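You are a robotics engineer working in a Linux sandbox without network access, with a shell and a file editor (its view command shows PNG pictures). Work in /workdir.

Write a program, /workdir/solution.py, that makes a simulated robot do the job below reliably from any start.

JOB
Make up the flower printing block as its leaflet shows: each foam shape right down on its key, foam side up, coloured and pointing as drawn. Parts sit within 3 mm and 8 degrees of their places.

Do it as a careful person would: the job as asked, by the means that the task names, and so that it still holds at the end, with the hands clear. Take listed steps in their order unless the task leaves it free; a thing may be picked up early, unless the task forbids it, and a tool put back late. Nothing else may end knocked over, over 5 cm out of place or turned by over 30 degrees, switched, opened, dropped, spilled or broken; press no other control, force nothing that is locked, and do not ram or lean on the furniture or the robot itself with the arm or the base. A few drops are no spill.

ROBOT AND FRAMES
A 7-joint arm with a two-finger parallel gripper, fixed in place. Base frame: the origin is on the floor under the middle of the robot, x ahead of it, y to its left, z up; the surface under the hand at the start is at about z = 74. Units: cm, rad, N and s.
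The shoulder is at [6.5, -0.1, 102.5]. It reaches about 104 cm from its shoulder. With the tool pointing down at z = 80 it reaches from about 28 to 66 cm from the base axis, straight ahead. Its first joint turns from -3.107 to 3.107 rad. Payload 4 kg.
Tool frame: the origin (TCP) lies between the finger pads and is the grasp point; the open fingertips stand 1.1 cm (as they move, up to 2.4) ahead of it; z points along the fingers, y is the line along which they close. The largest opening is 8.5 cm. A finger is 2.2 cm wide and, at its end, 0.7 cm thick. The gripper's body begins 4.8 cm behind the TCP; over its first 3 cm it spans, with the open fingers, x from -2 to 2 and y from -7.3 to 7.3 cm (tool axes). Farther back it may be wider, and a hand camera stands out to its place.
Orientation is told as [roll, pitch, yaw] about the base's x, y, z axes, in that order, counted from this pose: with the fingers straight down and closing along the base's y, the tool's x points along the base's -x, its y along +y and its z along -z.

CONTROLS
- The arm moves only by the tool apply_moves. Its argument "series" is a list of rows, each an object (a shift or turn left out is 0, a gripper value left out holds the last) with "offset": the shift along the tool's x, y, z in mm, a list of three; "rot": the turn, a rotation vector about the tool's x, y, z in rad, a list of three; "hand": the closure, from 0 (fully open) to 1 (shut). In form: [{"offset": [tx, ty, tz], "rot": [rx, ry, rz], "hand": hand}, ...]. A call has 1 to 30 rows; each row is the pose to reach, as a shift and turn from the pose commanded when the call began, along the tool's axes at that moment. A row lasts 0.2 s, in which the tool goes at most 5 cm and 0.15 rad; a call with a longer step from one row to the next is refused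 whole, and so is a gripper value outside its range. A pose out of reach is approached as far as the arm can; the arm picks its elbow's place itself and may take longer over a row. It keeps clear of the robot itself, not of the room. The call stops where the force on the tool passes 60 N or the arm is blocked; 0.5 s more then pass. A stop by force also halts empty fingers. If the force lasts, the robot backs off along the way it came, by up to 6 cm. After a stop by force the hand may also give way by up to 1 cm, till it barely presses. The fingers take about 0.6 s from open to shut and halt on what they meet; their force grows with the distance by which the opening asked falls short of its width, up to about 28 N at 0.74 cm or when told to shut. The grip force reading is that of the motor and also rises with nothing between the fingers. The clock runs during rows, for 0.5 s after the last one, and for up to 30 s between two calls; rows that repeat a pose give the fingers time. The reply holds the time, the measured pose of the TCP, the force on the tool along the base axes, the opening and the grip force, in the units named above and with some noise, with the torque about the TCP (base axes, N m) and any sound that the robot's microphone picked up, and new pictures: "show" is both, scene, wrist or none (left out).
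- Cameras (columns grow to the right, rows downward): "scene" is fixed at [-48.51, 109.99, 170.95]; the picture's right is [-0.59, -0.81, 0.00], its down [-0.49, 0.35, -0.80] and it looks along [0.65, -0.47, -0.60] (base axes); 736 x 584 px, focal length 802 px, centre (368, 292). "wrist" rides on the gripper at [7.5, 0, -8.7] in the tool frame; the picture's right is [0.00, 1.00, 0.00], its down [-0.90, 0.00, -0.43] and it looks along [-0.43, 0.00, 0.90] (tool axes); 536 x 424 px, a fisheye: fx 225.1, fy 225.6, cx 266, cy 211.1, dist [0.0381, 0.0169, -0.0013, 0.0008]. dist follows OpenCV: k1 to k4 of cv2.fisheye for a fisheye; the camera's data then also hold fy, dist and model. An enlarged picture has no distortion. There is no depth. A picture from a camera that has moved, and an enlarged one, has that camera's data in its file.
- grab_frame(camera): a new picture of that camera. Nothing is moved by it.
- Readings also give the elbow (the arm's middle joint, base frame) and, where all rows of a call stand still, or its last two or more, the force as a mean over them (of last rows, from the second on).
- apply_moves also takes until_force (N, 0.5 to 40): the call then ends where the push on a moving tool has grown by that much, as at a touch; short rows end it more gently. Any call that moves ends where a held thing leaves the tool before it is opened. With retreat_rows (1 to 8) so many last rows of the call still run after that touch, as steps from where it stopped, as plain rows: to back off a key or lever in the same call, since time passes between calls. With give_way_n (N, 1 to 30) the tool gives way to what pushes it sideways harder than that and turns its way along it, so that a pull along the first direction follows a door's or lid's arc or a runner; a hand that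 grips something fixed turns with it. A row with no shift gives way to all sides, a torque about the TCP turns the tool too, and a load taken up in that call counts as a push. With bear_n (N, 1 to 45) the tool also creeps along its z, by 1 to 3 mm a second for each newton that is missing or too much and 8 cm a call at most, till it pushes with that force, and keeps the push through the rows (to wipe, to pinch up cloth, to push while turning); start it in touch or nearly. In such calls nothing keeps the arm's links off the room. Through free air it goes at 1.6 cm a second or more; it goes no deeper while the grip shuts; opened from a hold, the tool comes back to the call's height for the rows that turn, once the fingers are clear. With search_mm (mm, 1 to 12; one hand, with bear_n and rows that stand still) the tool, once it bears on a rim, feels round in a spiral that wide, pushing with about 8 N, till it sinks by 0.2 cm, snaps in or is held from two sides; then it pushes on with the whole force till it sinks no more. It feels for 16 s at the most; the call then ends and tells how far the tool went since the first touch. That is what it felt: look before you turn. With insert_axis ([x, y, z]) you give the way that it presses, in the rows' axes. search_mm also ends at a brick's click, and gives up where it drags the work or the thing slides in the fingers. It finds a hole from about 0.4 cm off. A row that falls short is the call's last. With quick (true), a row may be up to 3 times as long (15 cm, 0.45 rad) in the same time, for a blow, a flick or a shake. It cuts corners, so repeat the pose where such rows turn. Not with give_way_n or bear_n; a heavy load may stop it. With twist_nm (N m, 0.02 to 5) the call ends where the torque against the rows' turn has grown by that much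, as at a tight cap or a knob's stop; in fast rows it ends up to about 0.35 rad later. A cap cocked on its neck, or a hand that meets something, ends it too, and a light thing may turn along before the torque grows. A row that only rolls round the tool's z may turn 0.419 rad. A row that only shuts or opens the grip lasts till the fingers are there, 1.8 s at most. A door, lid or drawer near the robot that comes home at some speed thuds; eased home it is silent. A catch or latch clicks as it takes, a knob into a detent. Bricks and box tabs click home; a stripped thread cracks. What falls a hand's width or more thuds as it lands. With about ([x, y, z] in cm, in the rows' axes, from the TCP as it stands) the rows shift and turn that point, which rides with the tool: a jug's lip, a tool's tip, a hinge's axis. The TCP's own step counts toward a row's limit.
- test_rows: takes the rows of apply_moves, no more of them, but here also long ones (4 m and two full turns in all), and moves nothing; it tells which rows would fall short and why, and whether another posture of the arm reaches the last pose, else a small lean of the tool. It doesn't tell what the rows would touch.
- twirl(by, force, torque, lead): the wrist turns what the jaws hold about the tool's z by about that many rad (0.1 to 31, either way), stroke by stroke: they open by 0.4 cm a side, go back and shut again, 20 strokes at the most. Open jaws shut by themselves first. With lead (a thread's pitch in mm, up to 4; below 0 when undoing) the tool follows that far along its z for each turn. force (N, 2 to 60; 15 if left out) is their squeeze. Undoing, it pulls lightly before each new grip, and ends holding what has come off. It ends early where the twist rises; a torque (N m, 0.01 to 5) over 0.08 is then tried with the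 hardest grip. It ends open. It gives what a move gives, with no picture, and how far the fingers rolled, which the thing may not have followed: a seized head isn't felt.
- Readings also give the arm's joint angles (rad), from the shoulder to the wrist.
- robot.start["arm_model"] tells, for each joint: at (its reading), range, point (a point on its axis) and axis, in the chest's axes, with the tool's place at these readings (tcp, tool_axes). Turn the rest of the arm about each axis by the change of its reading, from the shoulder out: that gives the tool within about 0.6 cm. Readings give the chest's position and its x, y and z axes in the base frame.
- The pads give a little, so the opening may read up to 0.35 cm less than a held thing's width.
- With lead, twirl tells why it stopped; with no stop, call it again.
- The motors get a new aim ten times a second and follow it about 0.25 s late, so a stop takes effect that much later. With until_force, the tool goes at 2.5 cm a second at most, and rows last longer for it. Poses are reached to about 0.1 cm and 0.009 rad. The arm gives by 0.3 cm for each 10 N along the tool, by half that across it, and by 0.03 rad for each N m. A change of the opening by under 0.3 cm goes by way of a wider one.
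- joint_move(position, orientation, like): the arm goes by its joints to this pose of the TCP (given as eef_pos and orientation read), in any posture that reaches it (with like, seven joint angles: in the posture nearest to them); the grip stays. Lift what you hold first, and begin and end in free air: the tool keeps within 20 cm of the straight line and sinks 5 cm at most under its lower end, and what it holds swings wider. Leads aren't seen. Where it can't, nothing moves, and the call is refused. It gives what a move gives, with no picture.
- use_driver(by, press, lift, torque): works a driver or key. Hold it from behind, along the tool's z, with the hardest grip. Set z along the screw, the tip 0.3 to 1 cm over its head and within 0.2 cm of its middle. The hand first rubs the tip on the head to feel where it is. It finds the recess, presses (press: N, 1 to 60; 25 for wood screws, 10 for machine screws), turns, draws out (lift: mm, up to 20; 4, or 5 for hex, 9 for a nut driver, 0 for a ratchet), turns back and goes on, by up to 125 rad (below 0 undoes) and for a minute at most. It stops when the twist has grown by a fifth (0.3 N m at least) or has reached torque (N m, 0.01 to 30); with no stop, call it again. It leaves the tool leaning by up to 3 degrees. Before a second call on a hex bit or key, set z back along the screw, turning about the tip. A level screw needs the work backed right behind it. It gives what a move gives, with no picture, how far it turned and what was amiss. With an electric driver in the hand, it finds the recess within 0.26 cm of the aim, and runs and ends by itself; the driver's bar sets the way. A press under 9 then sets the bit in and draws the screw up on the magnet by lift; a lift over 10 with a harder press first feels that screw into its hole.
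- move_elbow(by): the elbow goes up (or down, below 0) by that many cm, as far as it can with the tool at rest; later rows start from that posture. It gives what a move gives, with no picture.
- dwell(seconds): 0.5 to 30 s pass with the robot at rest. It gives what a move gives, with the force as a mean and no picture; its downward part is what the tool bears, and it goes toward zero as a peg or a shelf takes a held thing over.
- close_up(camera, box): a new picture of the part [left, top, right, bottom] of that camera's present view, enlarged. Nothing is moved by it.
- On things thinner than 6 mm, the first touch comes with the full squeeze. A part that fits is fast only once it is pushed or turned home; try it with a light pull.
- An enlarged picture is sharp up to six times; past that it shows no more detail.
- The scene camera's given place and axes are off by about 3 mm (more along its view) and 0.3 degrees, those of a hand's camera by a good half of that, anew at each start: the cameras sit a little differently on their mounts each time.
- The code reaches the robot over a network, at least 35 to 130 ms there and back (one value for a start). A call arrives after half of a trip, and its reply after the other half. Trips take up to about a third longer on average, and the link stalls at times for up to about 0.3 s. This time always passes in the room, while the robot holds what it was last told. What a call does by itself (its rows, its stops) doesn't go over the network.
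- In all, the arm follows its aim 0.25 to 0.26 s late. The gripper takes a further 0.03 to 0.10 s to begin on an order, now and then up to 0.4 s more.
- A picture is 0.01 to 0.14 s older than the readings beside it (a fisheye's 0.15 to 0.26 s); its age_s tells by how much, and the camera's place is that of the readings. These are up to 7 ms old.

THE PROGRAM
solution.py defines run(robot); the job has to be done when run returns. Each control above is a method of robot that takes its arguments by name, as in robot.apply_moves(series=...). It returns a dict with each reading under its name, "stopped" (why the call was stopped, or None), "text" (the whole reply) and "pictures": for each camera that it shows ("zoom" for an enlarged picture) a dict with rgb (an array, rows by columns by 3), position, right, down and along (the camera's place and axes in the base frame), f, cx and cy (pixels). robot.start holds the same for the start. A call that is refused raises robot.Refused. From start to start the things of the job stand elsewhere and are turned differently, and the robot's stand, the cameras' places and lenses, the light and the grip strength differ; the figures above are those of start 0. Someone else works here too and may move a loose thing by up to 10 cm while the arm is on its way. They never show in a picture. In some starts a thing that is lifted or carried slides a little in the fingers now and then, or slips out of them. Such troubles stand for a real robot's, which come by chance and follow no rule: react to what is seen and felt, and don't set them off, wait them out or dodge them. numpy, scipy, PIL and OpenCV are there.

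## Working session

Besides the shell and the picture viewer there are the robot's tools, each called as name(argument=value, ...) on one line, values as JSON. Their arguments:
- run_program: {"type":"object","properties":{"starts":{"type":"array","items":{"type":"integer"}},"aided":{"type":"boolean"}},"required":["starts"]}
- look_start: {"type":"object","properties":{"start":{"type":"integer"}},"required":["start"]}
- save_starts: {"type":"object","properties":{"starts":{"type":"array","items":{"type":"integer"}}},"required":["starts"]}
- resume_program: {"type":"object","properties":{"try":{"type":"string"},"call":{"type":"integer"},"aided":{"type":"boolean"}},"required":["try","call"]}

Start 0 reads:
t: 0.0
eef_pos: [15.49, 43.3, 105.33]
orientation: [0.0, 0.0, 0.0]
force: [0.2, 0.4, -0.6]
wrist_torque: [0.0, 0.0, 0.02]
grip_width: 8.53
grip_force: 0.1
joint angles: [1.29, 0.33, -0.089, 1.436, 0.03, 1.377, 1.763]
elbow: [10.28, 12.63, 142.25]
chest position: [0.01, -0.03, 102.48]
chest axes: [[1.0, 0.0, 0.0], [0.0, 1.0, 0.0], [0.0, 0.0, 1.0]]
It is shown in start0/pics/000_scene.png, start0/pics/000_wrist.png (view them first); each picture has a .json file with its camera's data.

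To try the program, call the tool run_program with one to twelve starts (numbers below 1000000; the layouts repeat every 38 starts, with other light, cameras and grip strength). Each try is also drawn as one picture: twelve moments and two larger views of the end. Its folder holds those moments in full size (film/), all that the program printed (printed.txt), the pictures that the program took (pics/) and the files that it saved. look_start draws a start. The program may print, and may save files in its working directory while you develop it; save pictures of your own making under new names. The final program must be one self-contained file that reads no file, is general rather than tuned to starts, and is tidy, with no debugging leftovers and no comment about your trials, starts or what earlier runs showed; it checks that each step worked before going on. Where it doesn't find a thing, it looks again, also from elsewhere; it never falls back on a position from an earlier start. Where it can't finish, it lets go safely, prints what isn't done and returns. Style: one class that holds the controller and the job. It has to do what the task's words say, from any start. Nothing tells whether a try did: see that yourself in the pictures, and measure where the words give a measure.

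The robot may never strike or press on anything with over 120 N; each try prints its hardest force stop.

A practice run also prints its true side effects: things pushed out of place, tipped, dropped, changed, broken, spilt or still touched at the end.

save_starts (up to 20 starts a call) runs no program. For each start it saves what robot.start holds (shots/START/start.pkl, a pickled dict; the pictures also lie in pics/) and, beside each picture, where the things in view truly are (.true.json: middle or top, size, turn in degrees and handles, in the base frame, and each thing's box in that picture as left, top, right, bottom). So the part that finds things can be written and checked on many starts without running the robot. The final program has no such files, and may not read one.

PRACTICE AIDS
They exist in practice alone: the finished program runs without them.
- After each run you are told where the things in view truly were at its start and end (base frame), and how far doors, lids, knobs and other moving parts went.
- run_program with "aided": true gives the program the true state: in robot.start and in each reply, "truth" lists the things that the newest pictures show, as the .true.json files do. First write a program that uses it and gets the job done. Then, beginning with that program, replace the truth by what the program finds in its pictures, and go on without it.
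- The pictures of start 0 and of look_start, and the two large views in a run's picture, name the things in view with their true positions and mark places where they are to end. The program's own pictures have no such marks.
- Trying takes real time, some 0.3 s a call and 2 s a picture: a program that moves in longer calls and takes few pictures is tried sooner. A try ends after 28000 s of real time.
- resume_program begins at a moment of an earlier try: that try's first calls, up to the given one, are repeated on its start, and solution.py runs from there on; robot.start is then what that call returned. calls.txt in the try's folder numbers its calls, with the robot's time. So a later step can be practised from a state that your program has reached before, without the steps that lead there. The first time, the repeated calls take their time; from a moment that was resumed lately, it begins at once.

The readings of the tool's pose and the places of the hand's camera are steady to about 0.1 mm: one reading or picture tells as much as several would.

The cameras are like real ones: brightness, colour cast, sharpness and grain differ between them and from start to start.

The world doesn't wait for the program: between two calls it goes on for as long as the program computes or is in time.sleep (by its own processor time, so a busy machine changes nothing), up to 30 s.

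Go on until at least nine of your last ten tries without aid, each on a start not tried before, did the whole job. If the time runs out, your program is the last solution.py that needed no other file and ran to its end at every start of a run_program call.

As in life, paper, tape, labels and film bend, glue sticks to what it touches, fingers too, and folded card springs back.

```bash
cd /workdir; ls -laR . | head -50; cat start0/pics/*.json; nproc; python3 -c "import cv2, scipy, numpy; print(cv2.__version__, scipy.__version__, numpy.__version__)"
```

```text
.:
total 16
drwxr-xr-x  4 agent agent 4096 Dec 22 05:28 .
drwxr-xr-x 22 root  root  4096 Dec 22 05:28 ..
drwxr-xr-x  2 agent agent 4096 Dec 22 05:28 pics
drwxr-xr-x  3 agent agent 4096 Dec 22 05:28 start0

./pics:
total 8
drwxr-xr-x 2 agent agent 4096 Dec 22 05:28 .
drwxr-xr-x 4 agent agent 4096 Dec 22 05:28 ..

./start0:
total 12
drwxr-xr-x 3 agent agent 4096 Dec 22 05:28 .
drwxr-xr-x 4 agent agent 4096 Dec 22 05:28 ..
drwxr-xr-x 2 agent agent 4096 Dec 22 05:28 pics

./start0/pics:
total 824
drwxr-xr-x 2 agent agent   4096 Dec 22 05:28 .
drwxr-xr-x 3 agent agent   4096 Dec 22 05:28 ..
-rw-r--r-- 1 agent agent    197 Jan  1  1970 000_scene.json
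-rw-r--r-- 1 agent agent 522474 Jan  1  1970 000_scene.png
-rw-r--r-- 1 agent agent    267 Jan  1  1970 000_wrist.json
-rw-r--r-- 1 agent agent 302629 Jan  1  1970 000_wrist.png
{"position": [-48.51, 109.99, 170.95], "right": [-0.5861, -0.8102, 0.0], "down": [-0.488, 0.353, -0.7983], "along": [0.6468, -0.4679, -0.6023], "f": 802.3, "cx": 368.0, "cy": 292.0, "age_s": 0.096}{"position": [7.98, 43.28, 114.0], "right": [0.0001, 1.0, 0.0009], "down": [0.9025, -0.0005, 0.4307], "along": [0.4307, 0.0008, -0.9025], "f": 225.1, "cx": 266.0, "cy": 211.1, "fy": 225.6, "dist": [0.0381, 0.0169, -0.0013, 0.0008], "model": "fisheye", "age_s": 0.186}2
4.12.0 1.16.1 2.3.5
```

View /workdir/start0/pics/000_scene.png

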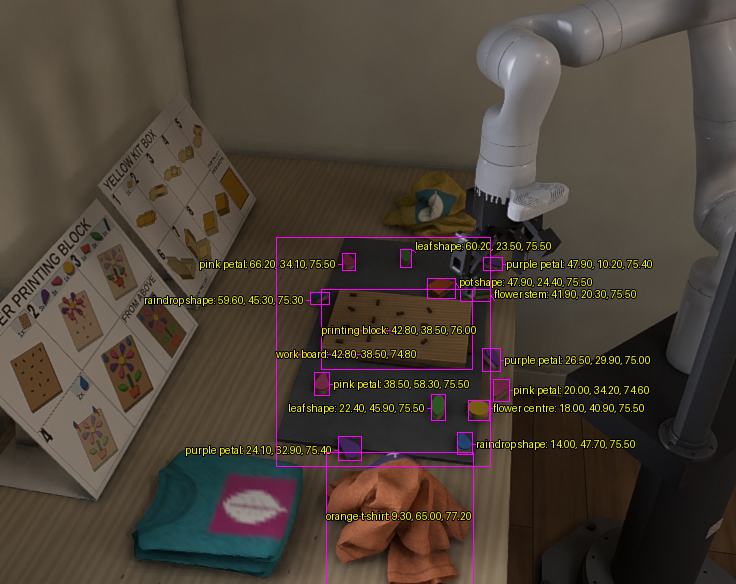

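View /workdir/start0/pics/000_wrist.png

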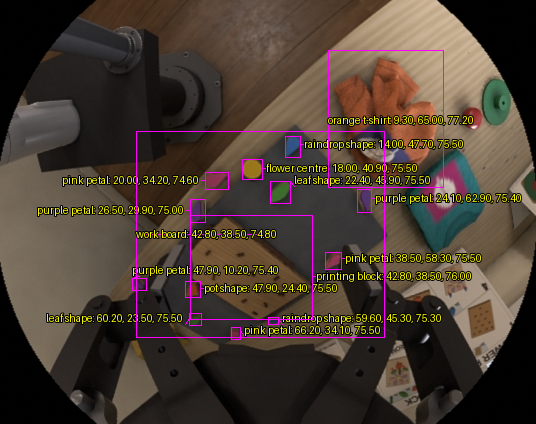

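save_starts(starts=[0,1,2,3,4,5,6,7,8,9,10,11,12,13,14,15,16,17,18,19])

```text
shots/0: start.pkl, pics/000_scene.true.json, pics/000_wrist.true.json
shots/1: start.pkl, pics/000_scene.true.json, pics/000_wrist.true.json
shots/2: start.pkl, pics/000_scene.true.json, pics/000_wrist.true.json
shots/3: start.pkl, pics/000_scene.true.json, pics/000_wrist.true.json
shots/4: start.pkl, pics/000_scene.true.json, pics/000_wrist.true.json
shots/5: start.pkl, pics/000_scene.true.json, pics/000_wrist.true.json
shots/6: start.pkl, pics/000_scene.true.json, pics/000_wrist.true.json
shots/7: start.pkl, pics/000_scene.true.json, pics/000_wrist.true.json
shots/8: start.pkl, pics/000_scene.true.json, pics/000_wrist.true.json
shots/9: start.pkl, pics/000_scene.true.json, pics/000_wrist.true.json
shots/10: start.pkl, pics/000_scene.true.json, pics/000_wrist.true.json
shots/11: start.pkl, pics/000_scene.true.json, pics/000_wrist.true.json
shots/12: start.pkl, pics/000_scene.true.json, pics/000_wrist.true.json
shots/13: start.pkl, pics/000_scene.true.json, pics/000_wrist.true.json
shots/14: start.pkl, pics/000_scene.true.json, pics/000_wrist.true.json
shots/15: start.pkl, pics/000_scene.true.json, pics/000_wrist.true.json
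shots/16: start.pkl, pics/000_scene.true.json, pics/000_wrist.true.json
shots/17: start.pkl, pics/000_scene.true.json, pics/000_wrist.true.json
shots/18: start.pkl, pics/000_scene.true.json, pics/000_wrist.true.json
shots/19: start.pkl, pics/000_scene.true.json, pics/000_wrist.true.json
```

```bash
cd /workdir; ls -R shots | head -30; cat shots/0/pics/*true.json
```

```text
shots:
0
1
10
11
12
13
14
15
16
17
18
19
2
3
4
5
6
7
8
9

shots/0:
pics
start.pkl

shots/0/pics:
000_scene.json
000_scene.png
000_scene.true.json
{"time_s": 0.0, "things": [{"name": "flower centre", "centre": [18.0, 40.9, 75.5], "size": [3.4, 3.4, 1.3], "yaw": -136.0, "tilt": 0, "foot_top_z": [74.9, 76.2], "box": [468, 400, 489, 420]}, {"name": "pink petal", "centre": [66.2, 34.1, 75.5], "size": [4.4, 2.6, 1.3], "yaw": 154.0, "tilt": 0, "foot_top_z": [74.9, 76.2], "box": [342, 253, 355, 270]}, {"name": "purple petal", "centre": [24.1, 62.9, 75.4], "size": [4.4, 2.6, 1.3], "yaw": -170.0, "tilt": 26, "foot_top_z": [73.8, 77.0], "box": [338, 436, 361, 460]}, {"name": "pink petal", "centre": [38.5, 58.3, 75.5], "size": [4.4, 2.6, 1.3], "yaw": 139.0, "tilt": 0, "foot_top_z": [74.9, 76.2], "box": [314, 372, 329, 395]}, {"name": "purple petal", "centre": [47.9, 10.2, 75.4], "size": [4.4, 2.6, 1.3], "yaw": -91.0, "tilt": 25, "foot_top_z": [73.8, 77.1], "box": [483, 257, 502, 270]}, {"name": "pink petal", "centre": [20.0, 34.2, 74.6], "size": [4.4, 2.6, 1.3], "yaw": -64.0, "tilt": 0, "foot_top_z": [74.0, 75.3], "box": [493, 379, 509, 401]}, {"name": "purple petal", "centre": [26.5, 29.9, 75.0], "size": [4.4, 2.6, 1.3], "yaw": -20.0, "tilt": 23, "foot_top_z": [73.6, 76.4], "box": [482, 348, 500, 371]}, {"name": "flower stem", "centre": [41.9, 20.3, 75.5], "size": [5.6, 1.4, 1.3], "yaw": -114.0, "tilt": 0, "foot_top_z":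 [74.9, 76.2], "box": [460, 289, 490, 301]}, {"name": "leaf shape", "centre": [22.4, 45.9, 75.5], "size": [4.8, 2.3, 1.3], "yaw": -45.0, "tilt": 0, "foot_top_z": [74.9, 76.2], "box": [431, 394, 445, 420]}, {"name": "leaf shape", "centre": [60.2, 23.5, 75.5], "size": [4.8, 2.3, 1.3], "yaw": -34.0, "tilt": 0, "foot_top_z": [74.9, 76.2], "box": [400, 249, 411, 267]}, {"name": "pot shape", "centre": [47.9, 24.4, 75.5], "size": [5.4, 3.4, 1.3], "yaw": 103.0, "tilt": 0, "foot_top_z": [74.9, 76.2], "box": [427, 278, 455, 298]}, {"name": "raindrop shape", "centre": [14.0, 47.7, 75.5], "size": [3.6, 2.2, 1.3], "yaw": 153.0, "tilt": 0, "foot_top_z": [74.9, 76.2], "box": [457, 432, 472, 454]}, {"name": "raindrop shape", "centre": [59.6, 45.3, 75.3], "size": [3.6, 2.2, 1.3], "yaw": 39.0, "tilt": 24, "foot_top_z": [74.0, 76.7], "box": [310, 292, 329, 304]}, {"name": "orange t-shirt", "centre": [9.3, 65.0, 77.2], "corners": [[3.8, 54.7, 74.4], [20.8, 65.6, 74.5], [8.6, 75.0, 74.5], [-3.1, 63.2, 74.3]], "top_z": 85.2, "own_corners": [[13.1, 65.7, 74.1], [11.7, 67.1, 74.3], [1.8, 70.3, 74.1], [18.1, 65.1, 74.6]], "lies_open": 0.21, "neck": [3.8, 54.7, 74.4], "box": [326, 452, 473, 584]}, {"name": "printing block", "centre": [42.8, 38.5, 76.0], "size": [18.0, 26.0, 2.2], "yaw": -45.0, "tilt": 0, "foot_top_z": [74.9, 77.1], "box": [321, 289, 472, 369]}, {"name": "work board", "centre": [42.8, 38.5, 74.8], "size": [60.0, 32.0, 1.6], "yaw": -45.0, "tilt": 0, "foot_top_z": [74.0, 75.6], "box": [276, 237, 490, 466]}]}{"time_s": 0.0, "things": [{"name": "flower centre", "centre": [18.0, 40.9, 75.5], "size": [3.4, 3.4, 1.3], "yaw": -136.0, "tilt": 0, "foot_top_z": [74.9, 76.2], "box": [242, 159, 262, 179]}, {"name": "pink petal", "centre": [66.2, 34.1, 75.5], "size": [4.4, 2.6, 1.3], "yaw": 154.0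, "tilt": 0, "foot_top_z": [74.9, 76.2], "box": [231, 327, 240, 339]}, {"name": "purple petal", "centre": [24.1, 62.9, 75.4], "size": [4.4, 2.6, 1.3], "yaw": -170.0, "tilt": 26, "foot_top_z": [73.8, 77.0], "box": [357, 189, 371, 212]}, {"name": "pink petal", "centre": [38.5, 58.3, 75.5], "size": [4.4, 2.6, 1.3], "yaw": 139.0, "tilt": 0, "foot_top_z": [74.9, 76.2], "box": [325, 252, 341, 269]}, {"name": "purple petal", "centre": [47.9, 10.2, 75.4], "size": [4.4, 2.6, 1.3], "yaw": -91.0, "tilt": 25, "foot_top_z": [73.8, 77.1], "box": [132, 278, 146, 290]}, {"name": "pink petal", "centre": [20.0, 34.2, 74.6], "size": [4.4, 2.6, 1.3], "yaw": -64.0, "tilt": 0, "foot_top_z": [74.0, 75.3], "box": [205, 172, 228, 189]}, {"name": "purple petal", "centre": [26.5, 29.9, 75.0], "size": [4.4, 2.6, 1.3], "yaw": -20.0, "tilt": 23, "foot_top_z": [73.6, 76.4], "box": [190, 199, 205, 222]}, {"name": "flower stem", "centre": [41.9, 20.3, 75.5], "size": [5.6, 1.4, 1.3], "yaw": -114.0, "tilt": 0, "foot_top_z": [74.9, 76.2]}, {"name": "leaf shape", "centre": [22.4, 45.9, 75.5], "size": [4.8, 2.3, 1.3], "yaw": -45.0, "tilt": 0, "foot_top_z": [74.9, 76.2], "box": [270, 181, 290, 203]}, {"name": "leaf shape", "centre": [60.2, 23.5, 75.5], "size": [4.8, 2.3, 1.3], "yaw": -34.0, "tilt": 0, "foot_top_z": [74.9, 76.2], "box": [189, 313, 201, 325]}, {"name": "pot shape", "centre": [47.9, 24.4, 75.5], "size": [5.4, 3.4, 1.3], "yaw": 103.0, "tilt": 0, "foot_top_z": [74.9, 76.2], "box": [185, 281, 200, 297]}, {"name": "raindrop shape", "centre": [14.0, 47.7, 75.5], "size": [3.6, 2.2, 1.3], "yaw": 153.0, "tilt": 0, "foot_top_z": [74.9, 76.2], "box": [285, 136, 300, 157]}, {"name": "raindrop shape", "centre": [59.6, 45.3, 75.3], "size": [3.6, 2.2, 1.3], "yaw": 39.0, "tilt": 24, "foot_top_z": [74.0, 76.7],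 "box": [268, 317, 278, 324]}, {"name": "orange t-shirt", "centre": [9.3, 65.0, 77.2], "corners": [[3.8, 54.7, 74.4], [20.8, 65.6, 74.5], [8.6, 75.0, 74.5], [-3.1, 63.2, 74.3]], "top_z": 85.2, "own_corners": [[13.1, 65.7, 74.1], [11.7, 67.1, 74.3], [1.8, 70.3, 74.1], [18.1, 65.1, 74.6]], "lies_open": 0.21, "neck": [3.8, 54.7, 74.4], "box": [328, 50, 443, 187]}, {"name": "printing block", "centre": [42.8, 38.5, 76.0], "size": [18.0, 26.0, 2.2], "yaw": -45.0, "tilt": 0, "foot_top_z": [74.9, 77.1], "box": [190, 215, 312, 319]}, {"name": "work board", "centre": [42.8, 38.5, 74.8], "size": [60.0, 32.0, 1.6], "yaw": -45.0, "tilt": 0, "foot_top_z": [74.0, 75.6], "box": [136, 131, 384, 337]}]}
```

save_starts(starts=[20,21,22,23,24,25,26,27])

```text
shots/20: start.pkl, pics/000_scene.true.json, pics/000_wrist.true.json
shots/21: start.pkl, pics/000_scene.true.json, pics/000_wrist.true.json
shots/22: start.pkl, pics/000_scene.true.json, pics/000_wrist.true.json
shots/23: start.pkl, pics/000_scene.true.json, pics/000_wrist.true.json
shots/24: start.pkl, pics/000_scene.true.json, pics/000_wrist.true.json
shots/25: start.pkl, pics/000_scene.true.json, pics/000_wrist.true.json
shots/26: start.pkl, pics/000_scene.true.json, pics/000_wrist.true.json
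shots/27: start.pkl, pics/000_scene.true.json, pics/000_wrist.true.json
```

```bash
cd /workdir; python3 -c "
import pickle,numpy as np
d=pickle.load(open('shots/0/start.pkl','rb'))
for k,v in d.items():
    if k=='pictures':
        for c,p in v.items(): print(c,{a:(b if a!='rgb' else b.shape) for a,b in p.items()})
    else: print(k,v)
import cv2
for j in range(2):
  ims=[cv2.imread(f'shots/{i}/pics/000_scene.png') for i in range(j*6,j*6+6)]
  print([i.shape for i in ims])
  ims=[cv2.resize(i,(736,584)) for i in ims]
  cv2.imwrite(f'/tmp/m{j}.png',np.vstack([np.hstack(ims[:3]),np.hstack(ims[3:])]))
"
```

```text
stopped None
text t: 0.0
eef_pos: [15.49, 43.3, 105.33]
orientation: [0.0, 0.0, 0.0]
force: [0.2, 0.4, -0.6]
wrist_torque: [0.0, 0.0, 0.02]
grip_width: 8.53
grip_force: 0.1
joint angles: [1.29, 0.33, -0.089, 1.436, 0.03, 1.377, 1.763]
elbow: [10.28, 12.63, 142.25]
chest position: [0.01, -0.03, 102.48]
chest axes: [[1.0, 0.0, 0.0], [0.0, 1.0, 0.0], [0.0, 0.0, 1.0]]
t 0.0
eef_pos [15.49, 43.3, 105.33]
orientation [0.0, 0.0, 0.0]
force [0.2, 0.4, -0.6]
wrist_torque [0.0, 0.0, 0.02]
grip_width 8.53
grip_force 0.1
joint angles [1.29, 0.33, -0.089, 1.436, 0.03, 1.377, 1.763]
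elbow [10.28, 12.63, 142.25]
chest position [0.01, -0.03, 102.48]
chest axes [[1.0, 0.0, 0.0], [0.0, 1.0, 0.0], [0.0, 0.0, 1.0]]
scene {'position': array([-48.51, 109.99, 170.95]), 'right': array([-0.5861, -0.8102,  0.    ]), 'down': array([-0.488 ,  0.353 , -0.7983]), 'along': array([ 0.6468, -0.4679, -0.6023]), 'f': 802.3, 'cx': 368.0, 'cy': 292.0, 'age_s': 0.096, 'rgb': (584, 736, 3)}
wrist {'position': array([  7.98,  43.28, 114.  ]), 'right': array([1.e-04, 1.e+00, 9.e-04]), 'down': array([ 9.025e-01, -5.000e-04,  4.307e-01]), 'along': array([ 4.307e-01,  8.000e-04, -9.025e-01]), 'f': 225.1, 'cx': 266.0, 'cy': 211.1, 'fy': 225.6, 'dist': array([ 0.0381,  0.0169, -0.0013,  0.0008]), 'model': 'fisheye', 'age_s': 0.186, 'rgb': (424, 536, 3)}
arm_model {'at': [1.28962, 0.32934, -0.08849, 1.43641, 0.02915, 1.37706, 1.76261], 'range': [[-3.05433, 3.05433], [-2.19911, 2.19911], [-3.05433, 3.05433], [0.03491, 2.53073], [-3.05433, 3.05433], [-2.04204, 2.04204], [-3.05433, 3.05433]], 'point': [[6.0, 0.0, -12.84], [6.52, -0.15, 0.0], [9.02, 6.21, 19.91], [10.28, 12.87, 39.83], [13.55, 33.07, 35.84], [15.51, 43.28, 33.8], [15.49, 43.29, 17.06]], 'axis': [[0.0, 0.0, 1.0], [-0.9608, 0.2774, 0.0], [-0.0897, -0.3107, -0.9463], [-0.9802, 0.1959, 0.0286], [-0.1869, -0.9633, 0.1924], [-0.9817, 0.1905, 0.0], [0.0, -0.0002, 1.0]], 'slides': [False, False, False, False, False, False, False], 'tcp': [15.49, 43.29, 2.85], 'tool_axes': [[-1.0, -0.0001, 0.0], [-0.0001, 1.0, 0.0002], [0.0, 0.0002, -1.0]]}
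[(584, 736, 3), (584, 736, 3), (584, 736, 3), (584, 736, 3), (584, 736, 3), (584, 736, 3)]
[(584, 736, 3), (584, 736, 3), (584, 736, 3), (584, 736, 3), (584, 736, 3), (584, 736, 3)]
```

View /tmp/m0.png

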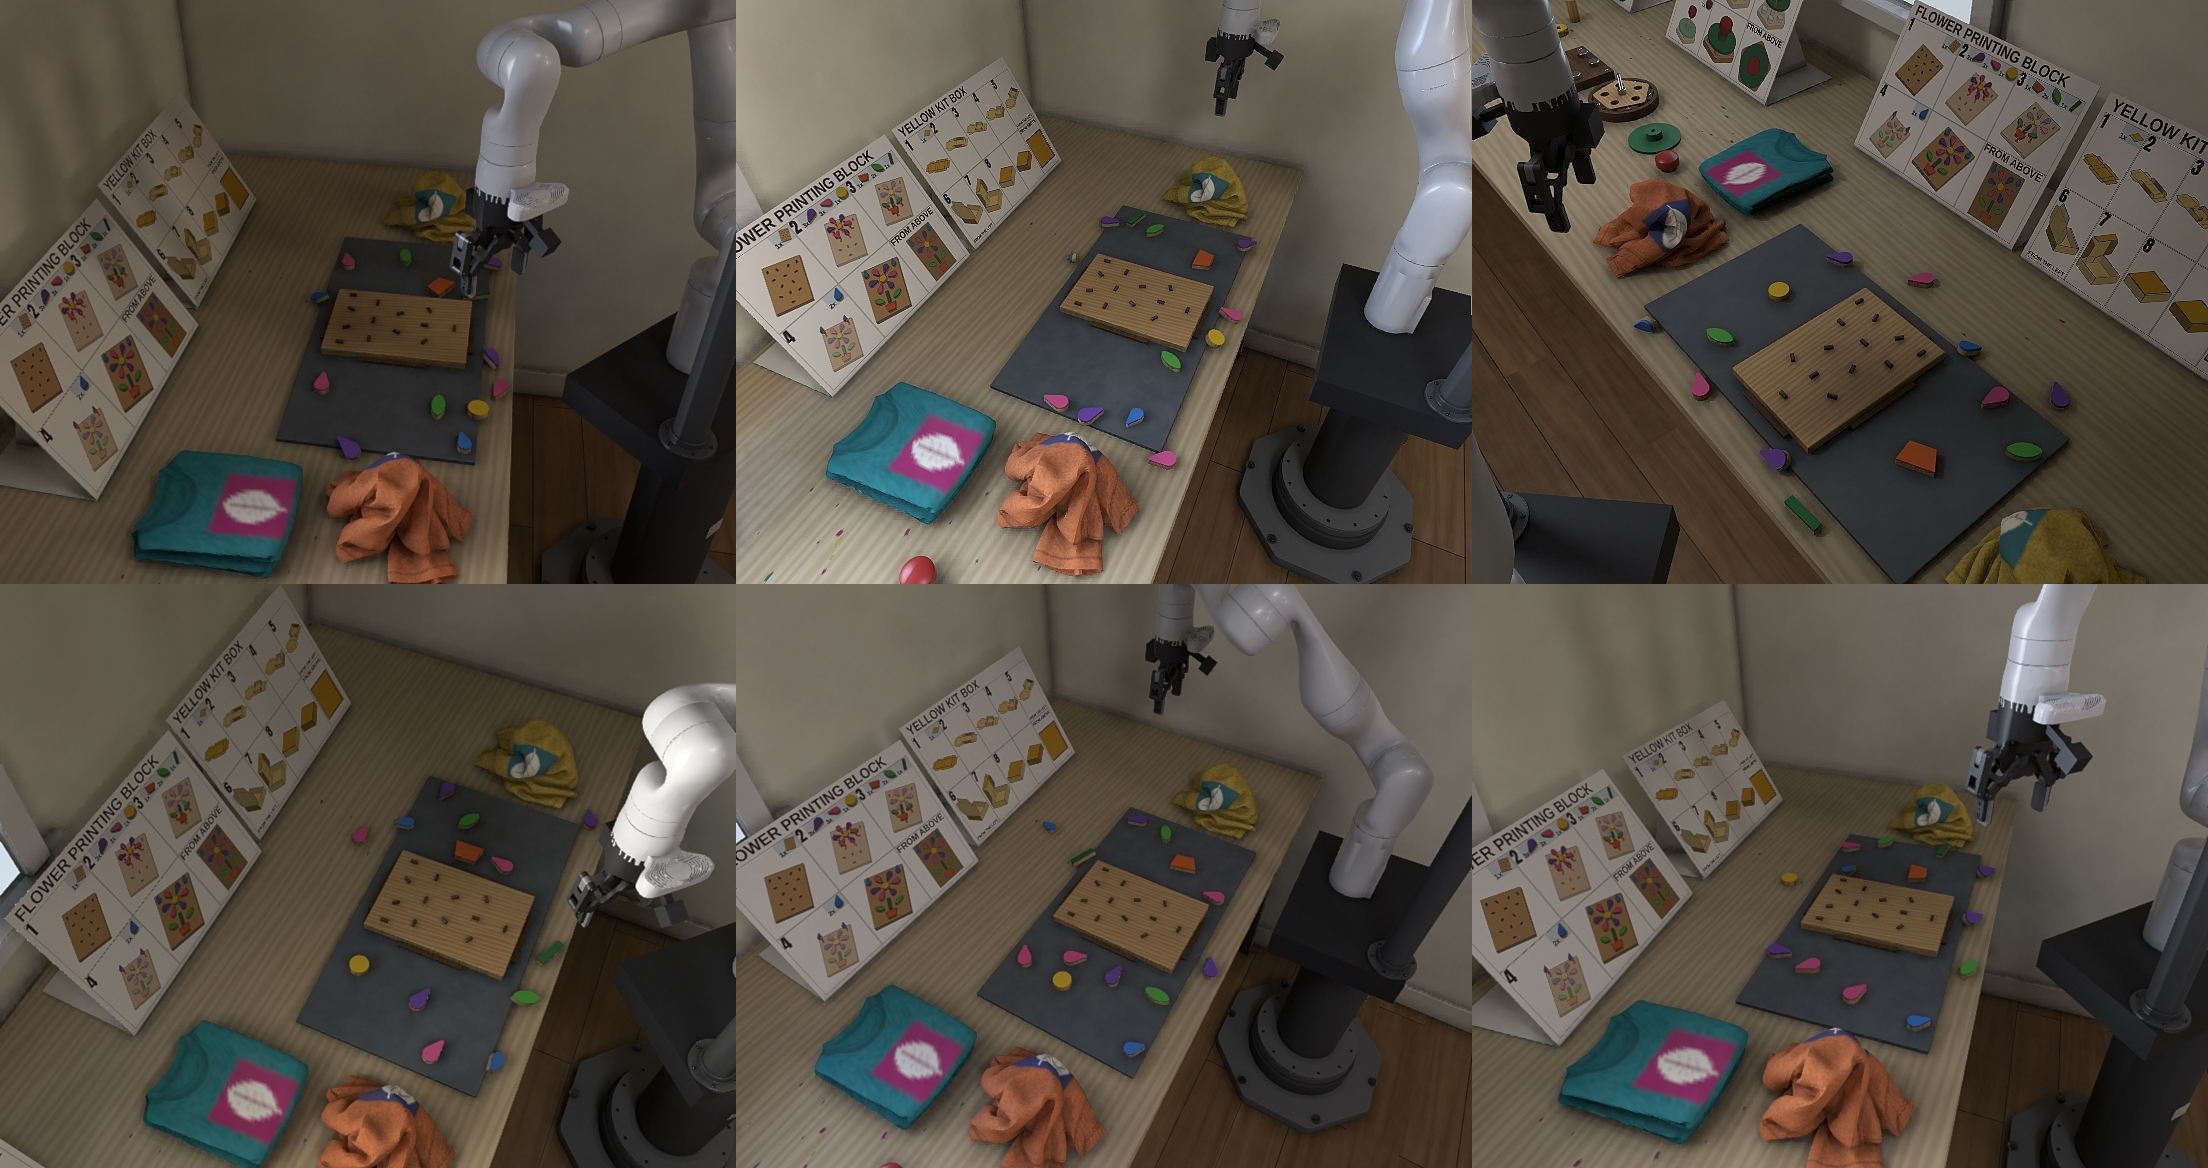

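```bash
cd /workdir; cat > /tmp/st.py <<'E'
import json,pickle,numpy as np
for i in range(28):
    d=pickle.load(open(f'shots/{i}/start.pkl','rb'))
    T={}
    L=json.load(open(f'shots/{i}/pics/000_scene.true.json'))['things']
    L2=json.load(open(f'shots/{i}/pics/000_wrist.true.json'))['things']
    for t in L+L2: T[(t['name'],tuple(t.get('centre',[])))]=t
    T=list(T.values())
    b=[t for t in T if t['name']=='printing block'][0]
    w=[t for t in T if t['name']=='work board'][0]
    print(i,'eef',d['eef_pos'],d['orientation'],'blk',b['centre'],b['yaw'],'board',w['centre'],w['yaw'],'sh',d['chest position'], 'cam',d['pictures']['scene']['position'] if 'pictures' in d else d['scene']['position'])
    a=np.radians(b['yaw']);R=np.array([[np.cos(a),np.sin(a)],[-np.sin(a),np.cos(a)]])
    s=''
    for t in T:
        if t['name'] in('printing block','work board'):continue
        p=R@(np.array(t['centre'][:2])-b['centre'][:2])
        s+=f" {t['name'][:6]}({p[0]:.0f},{p[1]:.0f},z{t['centre'][2]-b['centre'][2]:.1f},t{t.get('tilt')},r{np.hypot(*t['centre'][:2]):.0f})"
    print('    ',len(T),s)
E
python3 /tmp/st.py
```

```text
0 eef [15.49, 43.3, 105.33] [0.0, 0.0, 0.0] blk [42.8, 38.5, 76.0] -45.0 board [42.8, 38.5, 74.8] -45.0 sh [0.01, -0.03, 102.48] cam [-48.51 109.99 170.95]
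     16  flower(-19,-16,z-0.5,t0,r45) pink p(20,13,z-0.5,t0,r74) purple(-30,4,z-0.6,t26,r67) pink p(-17,11,z-0.5,t0,r70) purple(24,-16,z-0.6,t25,r49) pink p(-13,-19,z-1.4,t0,r40) purple(-5,-18,z-1.0,t23,r40) flower(12,-14,z-0.5,t0,r47) leaf s(-20,-9,z-0.5,t0,r51) leaf s(23,2,z-0.5,t0,r65) pot sh(14,-6,z-0.5,t0,r54) raindr(-27,-14,z-0.5,t0,r50) raindr(7,17,z-0.7,t24,r75) orange(-42,-5,z1.2,tNone,r66)Traceback (most recent call last):
  File "/tmp/st.py", line 9, in <module>
    b=[t for t in T if t['name']=='printing block'][0]
      ~~~~~~~~~~~~~~~~~~~~~~~~~~~~~~~~~~~~~~~~~~~~~^^^
IndexError: list index out of range
```

View /tmp/m1.png

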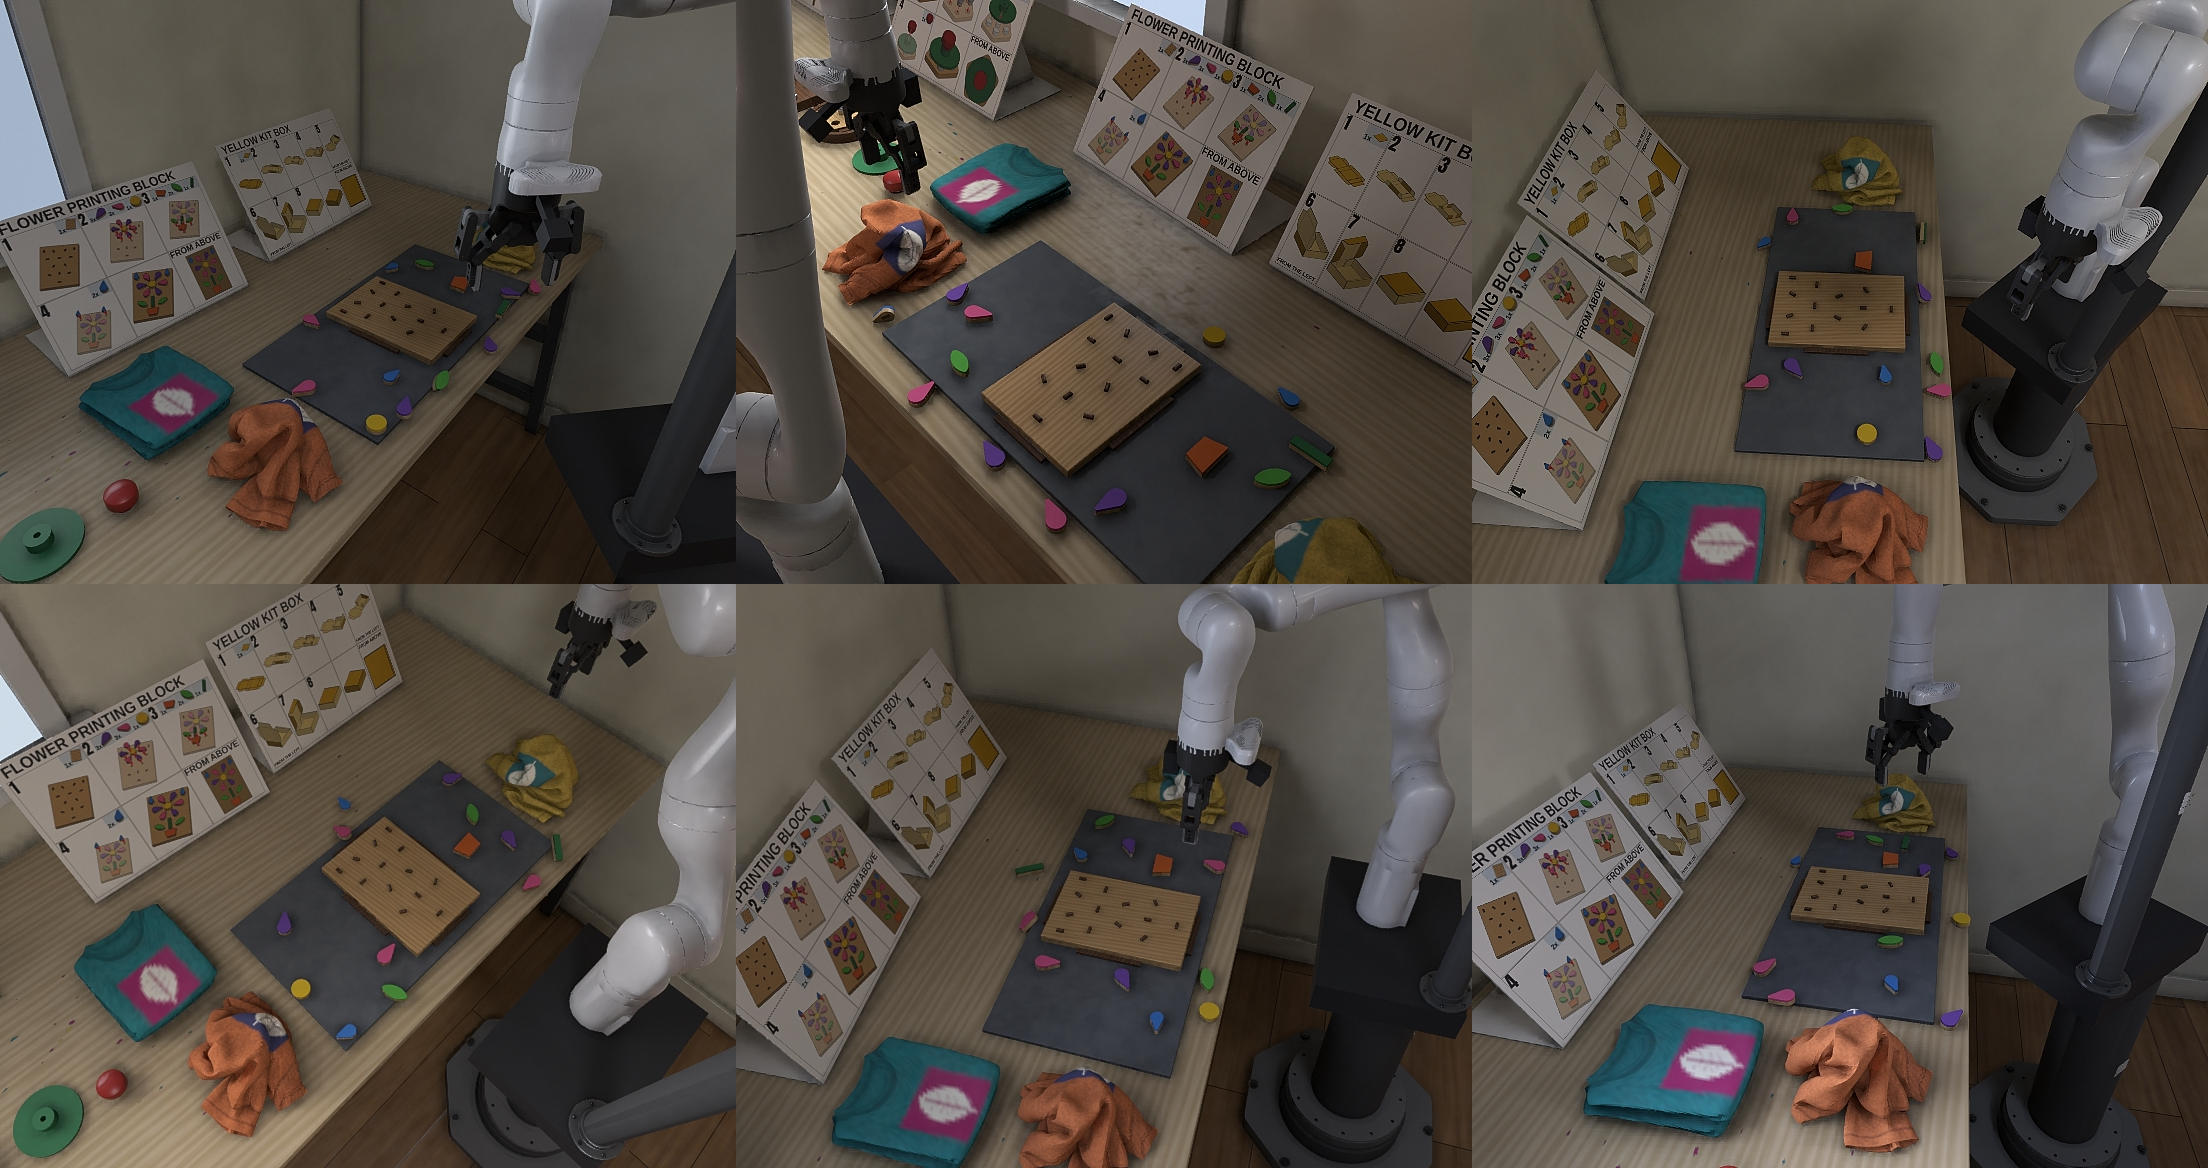

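```bash
cd /workdir; cat > /tmp/st.py <<'E'
import json,pickle,numpy as np
for i in range(28):
    d=pickle.load(open(f'shots/{i}/start.pkl','rb'))
    T={}
    L=json.load(open(f'shots/{i}/pics/000_scene.true.json'))['things']
    L2=json.load(open(f'shots/{i}/pics/000_wrist.true.json'))['things']
    for t in L+L2: T[(t['name'],tuple(t.get('centre',[])))]=t
    T=list(T.values())
    bb=[t for t in T if 'block' in t['name'] or 'board' in t['name']]
    print(i,'eef',d['eef_pos'],d['orientation'],[(b['name'],b['centre'],b['yaw']) for b in bb],'sh',d['chest position'][2])
    b=bb[0]
    a=np.radians(b['yaw']);R=np.array([[np.cos(a),np.sin(a)],[-np.sin(a),np.cos(a)]])
    s=''
    for t in T:
        if t in bb:continue
        p=R@(np.array(t['centre'][:2])-b['centre'][:2])
        s+=f" {t['name'][:4]}({p[0]:.0f},{p[1]:.0f},t{t.get('tilt')},r{np.hypot(*t['centre'][:2]):.0f})"
    print('    ',len(T),s)
E
python3 /tmp/st.py
```

```text
0 eef [15.49, 43.3, 105.33] [0.0, 0.0, 0.0] [('printing block', [42.8, 38.5, 76.0], -45.0), ('work board', [42.8, 38.5, 74.8], -45.0)] sh 102.48
     16  flow(-19,-16,t0,r45) pink(20,13,t0,r74) purp(-30,4,t26,r67) pink(-17,11,t0,r70) purp(24,-16,t25,r49) pink(-13,-19,t0,r40) purp(-5,-18,t23,r40) flow(12,-14,t0,r47) leaf(-20,-9,t0,r51) leaf(23,2,t0,r65) pot (14,-6,t0,r54) rain(-27,-14,t0,r50) rain(7,17,t24,r75) oran(-42,-5,tNone,r66)
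1 eef [48.59, -20.99, 101.69] [0.0, 0.0, 0.001] [] sh 102.49Traceback (most recent call last):
  File "/tmp/st.py", line 11, in <module>
    b=bb[0]
      ~~^^^
IndexError: list index out of range
```

```bash
cd /workdir; cat shots/1/pics/000_scene.true.json; echo; cat shots/2/pics/000_scene.true.json; echo; for i in `seq 0 27`; do echo $i $(grep -c 'printing block' shots/$i/pics/000_scene.true.json) $(wc -c < shots/$i/pics/000_scene.true.json); done
```

```text
{"time_s": 0.0, "things": [{"name": "flower centre", "centre": [35.4, 20.6, 75.2], "size": [3.4, 3.4, 1.3], "yaw": -133.0, "tilt": 20, "foot_top_z": [73.7, 76.6], "box": [469, 329, 489, 348]}, {"name": "pink petal", "centre": [34.5, 13.2, 75.1], "size": [4.4, 2.6, 1.3], "yaw": -180.0, "tilt": 13, "foot_top_z": [74.0, 76.2], "box": [483, 307, 506, 324]}, {"name": "purple petal", "centre": [49.4, 45.6, 75.5], "size": [4.4, 2.6, 1.3], "yaw": 47.0, "tilt": 0, "foot_top_z": [74.9, 76.2], "box": [342, 407, 368, 425]}, {"name": "pink petal", "centre": [35.9, 48.1, 74.6], "size": [4.4, 2.6, 1.3], "yaw": -156.0, "tilt": 0, "foot_top_z": [74.0, 75.3], "box": [412, 451, 440, 470]}, {"name": "purple petal", "centre": [36.8, -8.9, 75.5], "size": [4.4, 2.6, 1.3], "yaw": 35.0, "tilt": 0, "foot_top_z": [74.9, 76.2], "box": [501, 240, 521, 252]}, {"name": "pink petal", "centre": [55.9, 45.7, 75.5], "size": [4.4, 2.6, 1.3], "yaw": -179.0, "tilt": 0, "foot_top_z": [74.9, 76.2], "box": [308, 395, 333, 412]}, {"name": "purple petal", "centre": [68.1, -4.4, 75.5], "size": [4.4, 2.6, 1.3], "yaw": 13.0, "tilt": 0, "foot_top_z": [74.9, 76.2], "box": [365, 216, 384, 227]}, {"name": "flower stem", "centre": [63.0, -8.0, 75.5], "size": [5.6, 1.4, 1.3], "yaw": -105.0, "tilt": 0, "foot_top_z": [74.9, 76.2], "box": [391, 211, 410, 228]}, {"name":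 "leaf shape", "centre": [41.1, 29.5, 75.5], "size": [4.8, 2.3, 1.3], "yaw": 150.0, "tilt": 0, "foot_top_z": [74.9, 76.2], "box": [425, 351, 445, 373]}, {"name": "leaf shape", "centre": [57.4, -5.6, 75.5], "size": [4.8, 2.3, 1.3], "yaw": -123.0, "tilt": 0, "foot_top_z": [74.9, 76.2], "box": [410, 224, 427, 237]}, {"name": "pot shape", "centre": [44.0, 0.2, 75.5], "size": [5.4, 3.4, 1.3], "yaw": -90.0, "tilt": 0, "foot_top_z": [74.9, 76.2], "box": [456, 250, 478, 271]}, {"name": "raindrop shape", "centre": [42.6, 43.3, 75.5], "size": [3.6, 2.2, 1.3], "yaw": -109.0, "tilt": 0, "foot_top_z": [74.9, 76.2], "box": [390, 408, 408, 428]}, {"name": "raindrop shape", "centre": [70.6, 9.6, 74.8], "size": [3.6, 2.2, 1.3], "yaw": 105.0, "tilt": 90, "foot_top_z": [73.2, 76.5], "box": [334, 252, 343, 263]}, {"name": "yellow t-shirt", "centre": [50.0, -23.4, 77.2], "corners": [[43.4, -31.0, 74.5], [60.0, -30.9, 74.3], [61.2, -20.0, 74.4], [41.4, -15.7, 74.5]], "top_z": 85.2, "own_corners": [[46.8, -21.2, 74.1], [46.8, -23.1, 74.3], [51.6, -32.4, 74.1], [43.6, -17.2, 74.6]], "lies_open": 0.21, "neck": [61.2, -20.0, 74.4], "box": [425, 155, 512, 227]}]}
{"time_s": 0.0, "things": [{"name": "flower centre", "centre": [24.6, 59.7, 75.5], "size": [3.4, 3.4, 1.3], "yaw": -56.0, "tilt": 0, "foot_top_z": [74.9, 76.2], "box": [297, 282, 318, 302]}, {"name": "pink petal", "centre": [58.1, 41.0, 75.5], "size": [4.4, 2.6, 1.3], "yaw": 36.0, "tilt": 0, "foot_top_z": [74.9, 76.2], "box": [509, 387, 537, 410]}, {"name": "purple petal", "centre": [33.7, 68.4, 75.5], "size": [4.4, 2.6, 1.3], "yaw": -2.0, "tilt": 0, "foot_top_z": [74.9, 76.2], "box": [355, 252, 381, 268]}, {"name": "pink petal", "centre": [15.8, 40.3, 74.6], "size": [4.4, 2.6, 1.3], "yaw": -70.0, "tilt": 0, "foot_top_z": [74.0, 75.3], "box":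 [220, 372, 239, 401]}, {"name": "purple petal", "centre": [28.4, 29.1, 75.1], "size": [4.4, 2.6, 1.3], "yaw": -29.0, "tilt": 38, "foot_top_z": [73.4, 76.9], "box": [287, 449, 319, 470]}, {"name": "pink petal", "centre": [47.5, 65.2, 74.6], "size": [4.4, 2.6, 1.3], "yaw": 11.0, "tilt": 0, "foot_top_z": [74.0, 75.3], "box": [435, 272, 462, 288]}, {"name": "purple petal", "centre": [67.5, 43.0, 74.6], "size": [4.4, 2.6, 1.3], "yaw": -84.0, "tilt": 0, "foot_top_z": [74.0, 75.3], "box": [578, 382, 598, 412]}, {"name": "flower stem", "centre": [33.2, 21.4, 74.6], "size": [5.6, 1.4, 1.3], "yaw": -41.0, "tilt": 0, "foot_top_z": [74.0, 75.3], "box": [312, 495, 350, 535]}, {"name": "leaf shape", "centre": [17.0, 49.1, 75.5], "size": [4.8, 2.3, 1.3], "yaw": -24.0, "tilt": 0, "foot_top_z": [74.9, 76.2], "box": [235, 328, 262, 348]}, {"name": "leaf shape", "centre": [61.5, 32.5, 75.5], "size": [4.8, 2.3, 1.3], "yaw": -179.0, "tilt": 0, "foot_top_z": [74.9, 76.2], "box": [533, 442, 571, 462]}, {"name": "pot shape", "centre": [47.6, 30.5, 75.5], "size": [5.4, 3.4, 1.3], "yaw": 162.0, "tilt": 0, "foot_top_z": [74.9, 76.2], "box": [423, 441, 465, 477]}, {"name": "raindrop shape", "centre": [4.4, 51.5, 74.8], "size": [3.6, 2.2, 1.3], "yaw": -18.0, "tilt": 90, "foot_top_z": [73.2, 76.5], "box": [162, 316, 184, 332]}, {"name": "raindrop shape", "centre": [55.0, 50.5, 75.2], "size": [3.6, 2.2, 1.3], "yaw": -169.0, "tilt": 21, "foot_top_z": [73.8, 76.5], "box": [485, 341, 510, 356]}, {"name": "orange t-shirt", "centre": [2.2, 72.0, 77.2], "corners": [[-3.3, 61.8, 74.4], [13.7, 72.7, 74.5], [1.5, 82.1, 74.5], [-10.2, 70.3, 74.3]], "top_z": 85.2, "own_corners": [[6.0, 72.8, 74.1], [4.6, 74.2, 74.3], [-5.3, 77.3, 74.1], [11.1, 72.2, 74.6]], "lies_open": 0.21, "neck": [-3.3, 61.8, 74.4], "box":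 [121, 178, 257, 278]}, {"name": "printing block", "centre": [35.7, 45.6, 76.0], "size": [18.0, 26.0, 2.2], "yaw": -45.0, "tilt": 0, "foot_top_z": [74.9, 77.1], "box": [260, 288, 473, 454]}]}
0 1 2807
1 0 2491
2 1 2641
3 1 2472
4 0 2640
5 1 2799
6 0 2472
7 1 2813
8 0 2472
9 0 2490
10 1 2467
11 1 2466
12 0 2462
13 1 2802
14 1 2474
15 0 2477
16 1 2805
17 0 2487
18 1 2801
19 1 2819
20 1 2811
21 1 2472
22 1 2804
23 1 2808
24 1 2799
25 0 2472
26 1 2800
27 1 2468
```

look_start(start=7)

```text
t: 0.0
eef_pos: [37.33, 28.99, 103.27]
orientation: [0.0, 0.0, 0.0]
force: [0.3, 1.1, -0.4]
wrist_torque: [0.01, -0.02, -0.02]
grip_width: 8.57
grip_force: 0.0
joint angles: [0.639, 0.305, -0.143, 1.539, 0.044, 1.299, 2.354]
elbow: [16.46, 7.16, 142.51]
chest position: [0.0, 0.0, 102.49]
chest axes: [[1.0, 0.0, 0.0], [0.0, 1.0, 0.0], [0.0, 0.0, 1.0]]
pictures: runs/003_start7/pics/000_scene.png, runs/003_start7/pics/000_wrist.png
```

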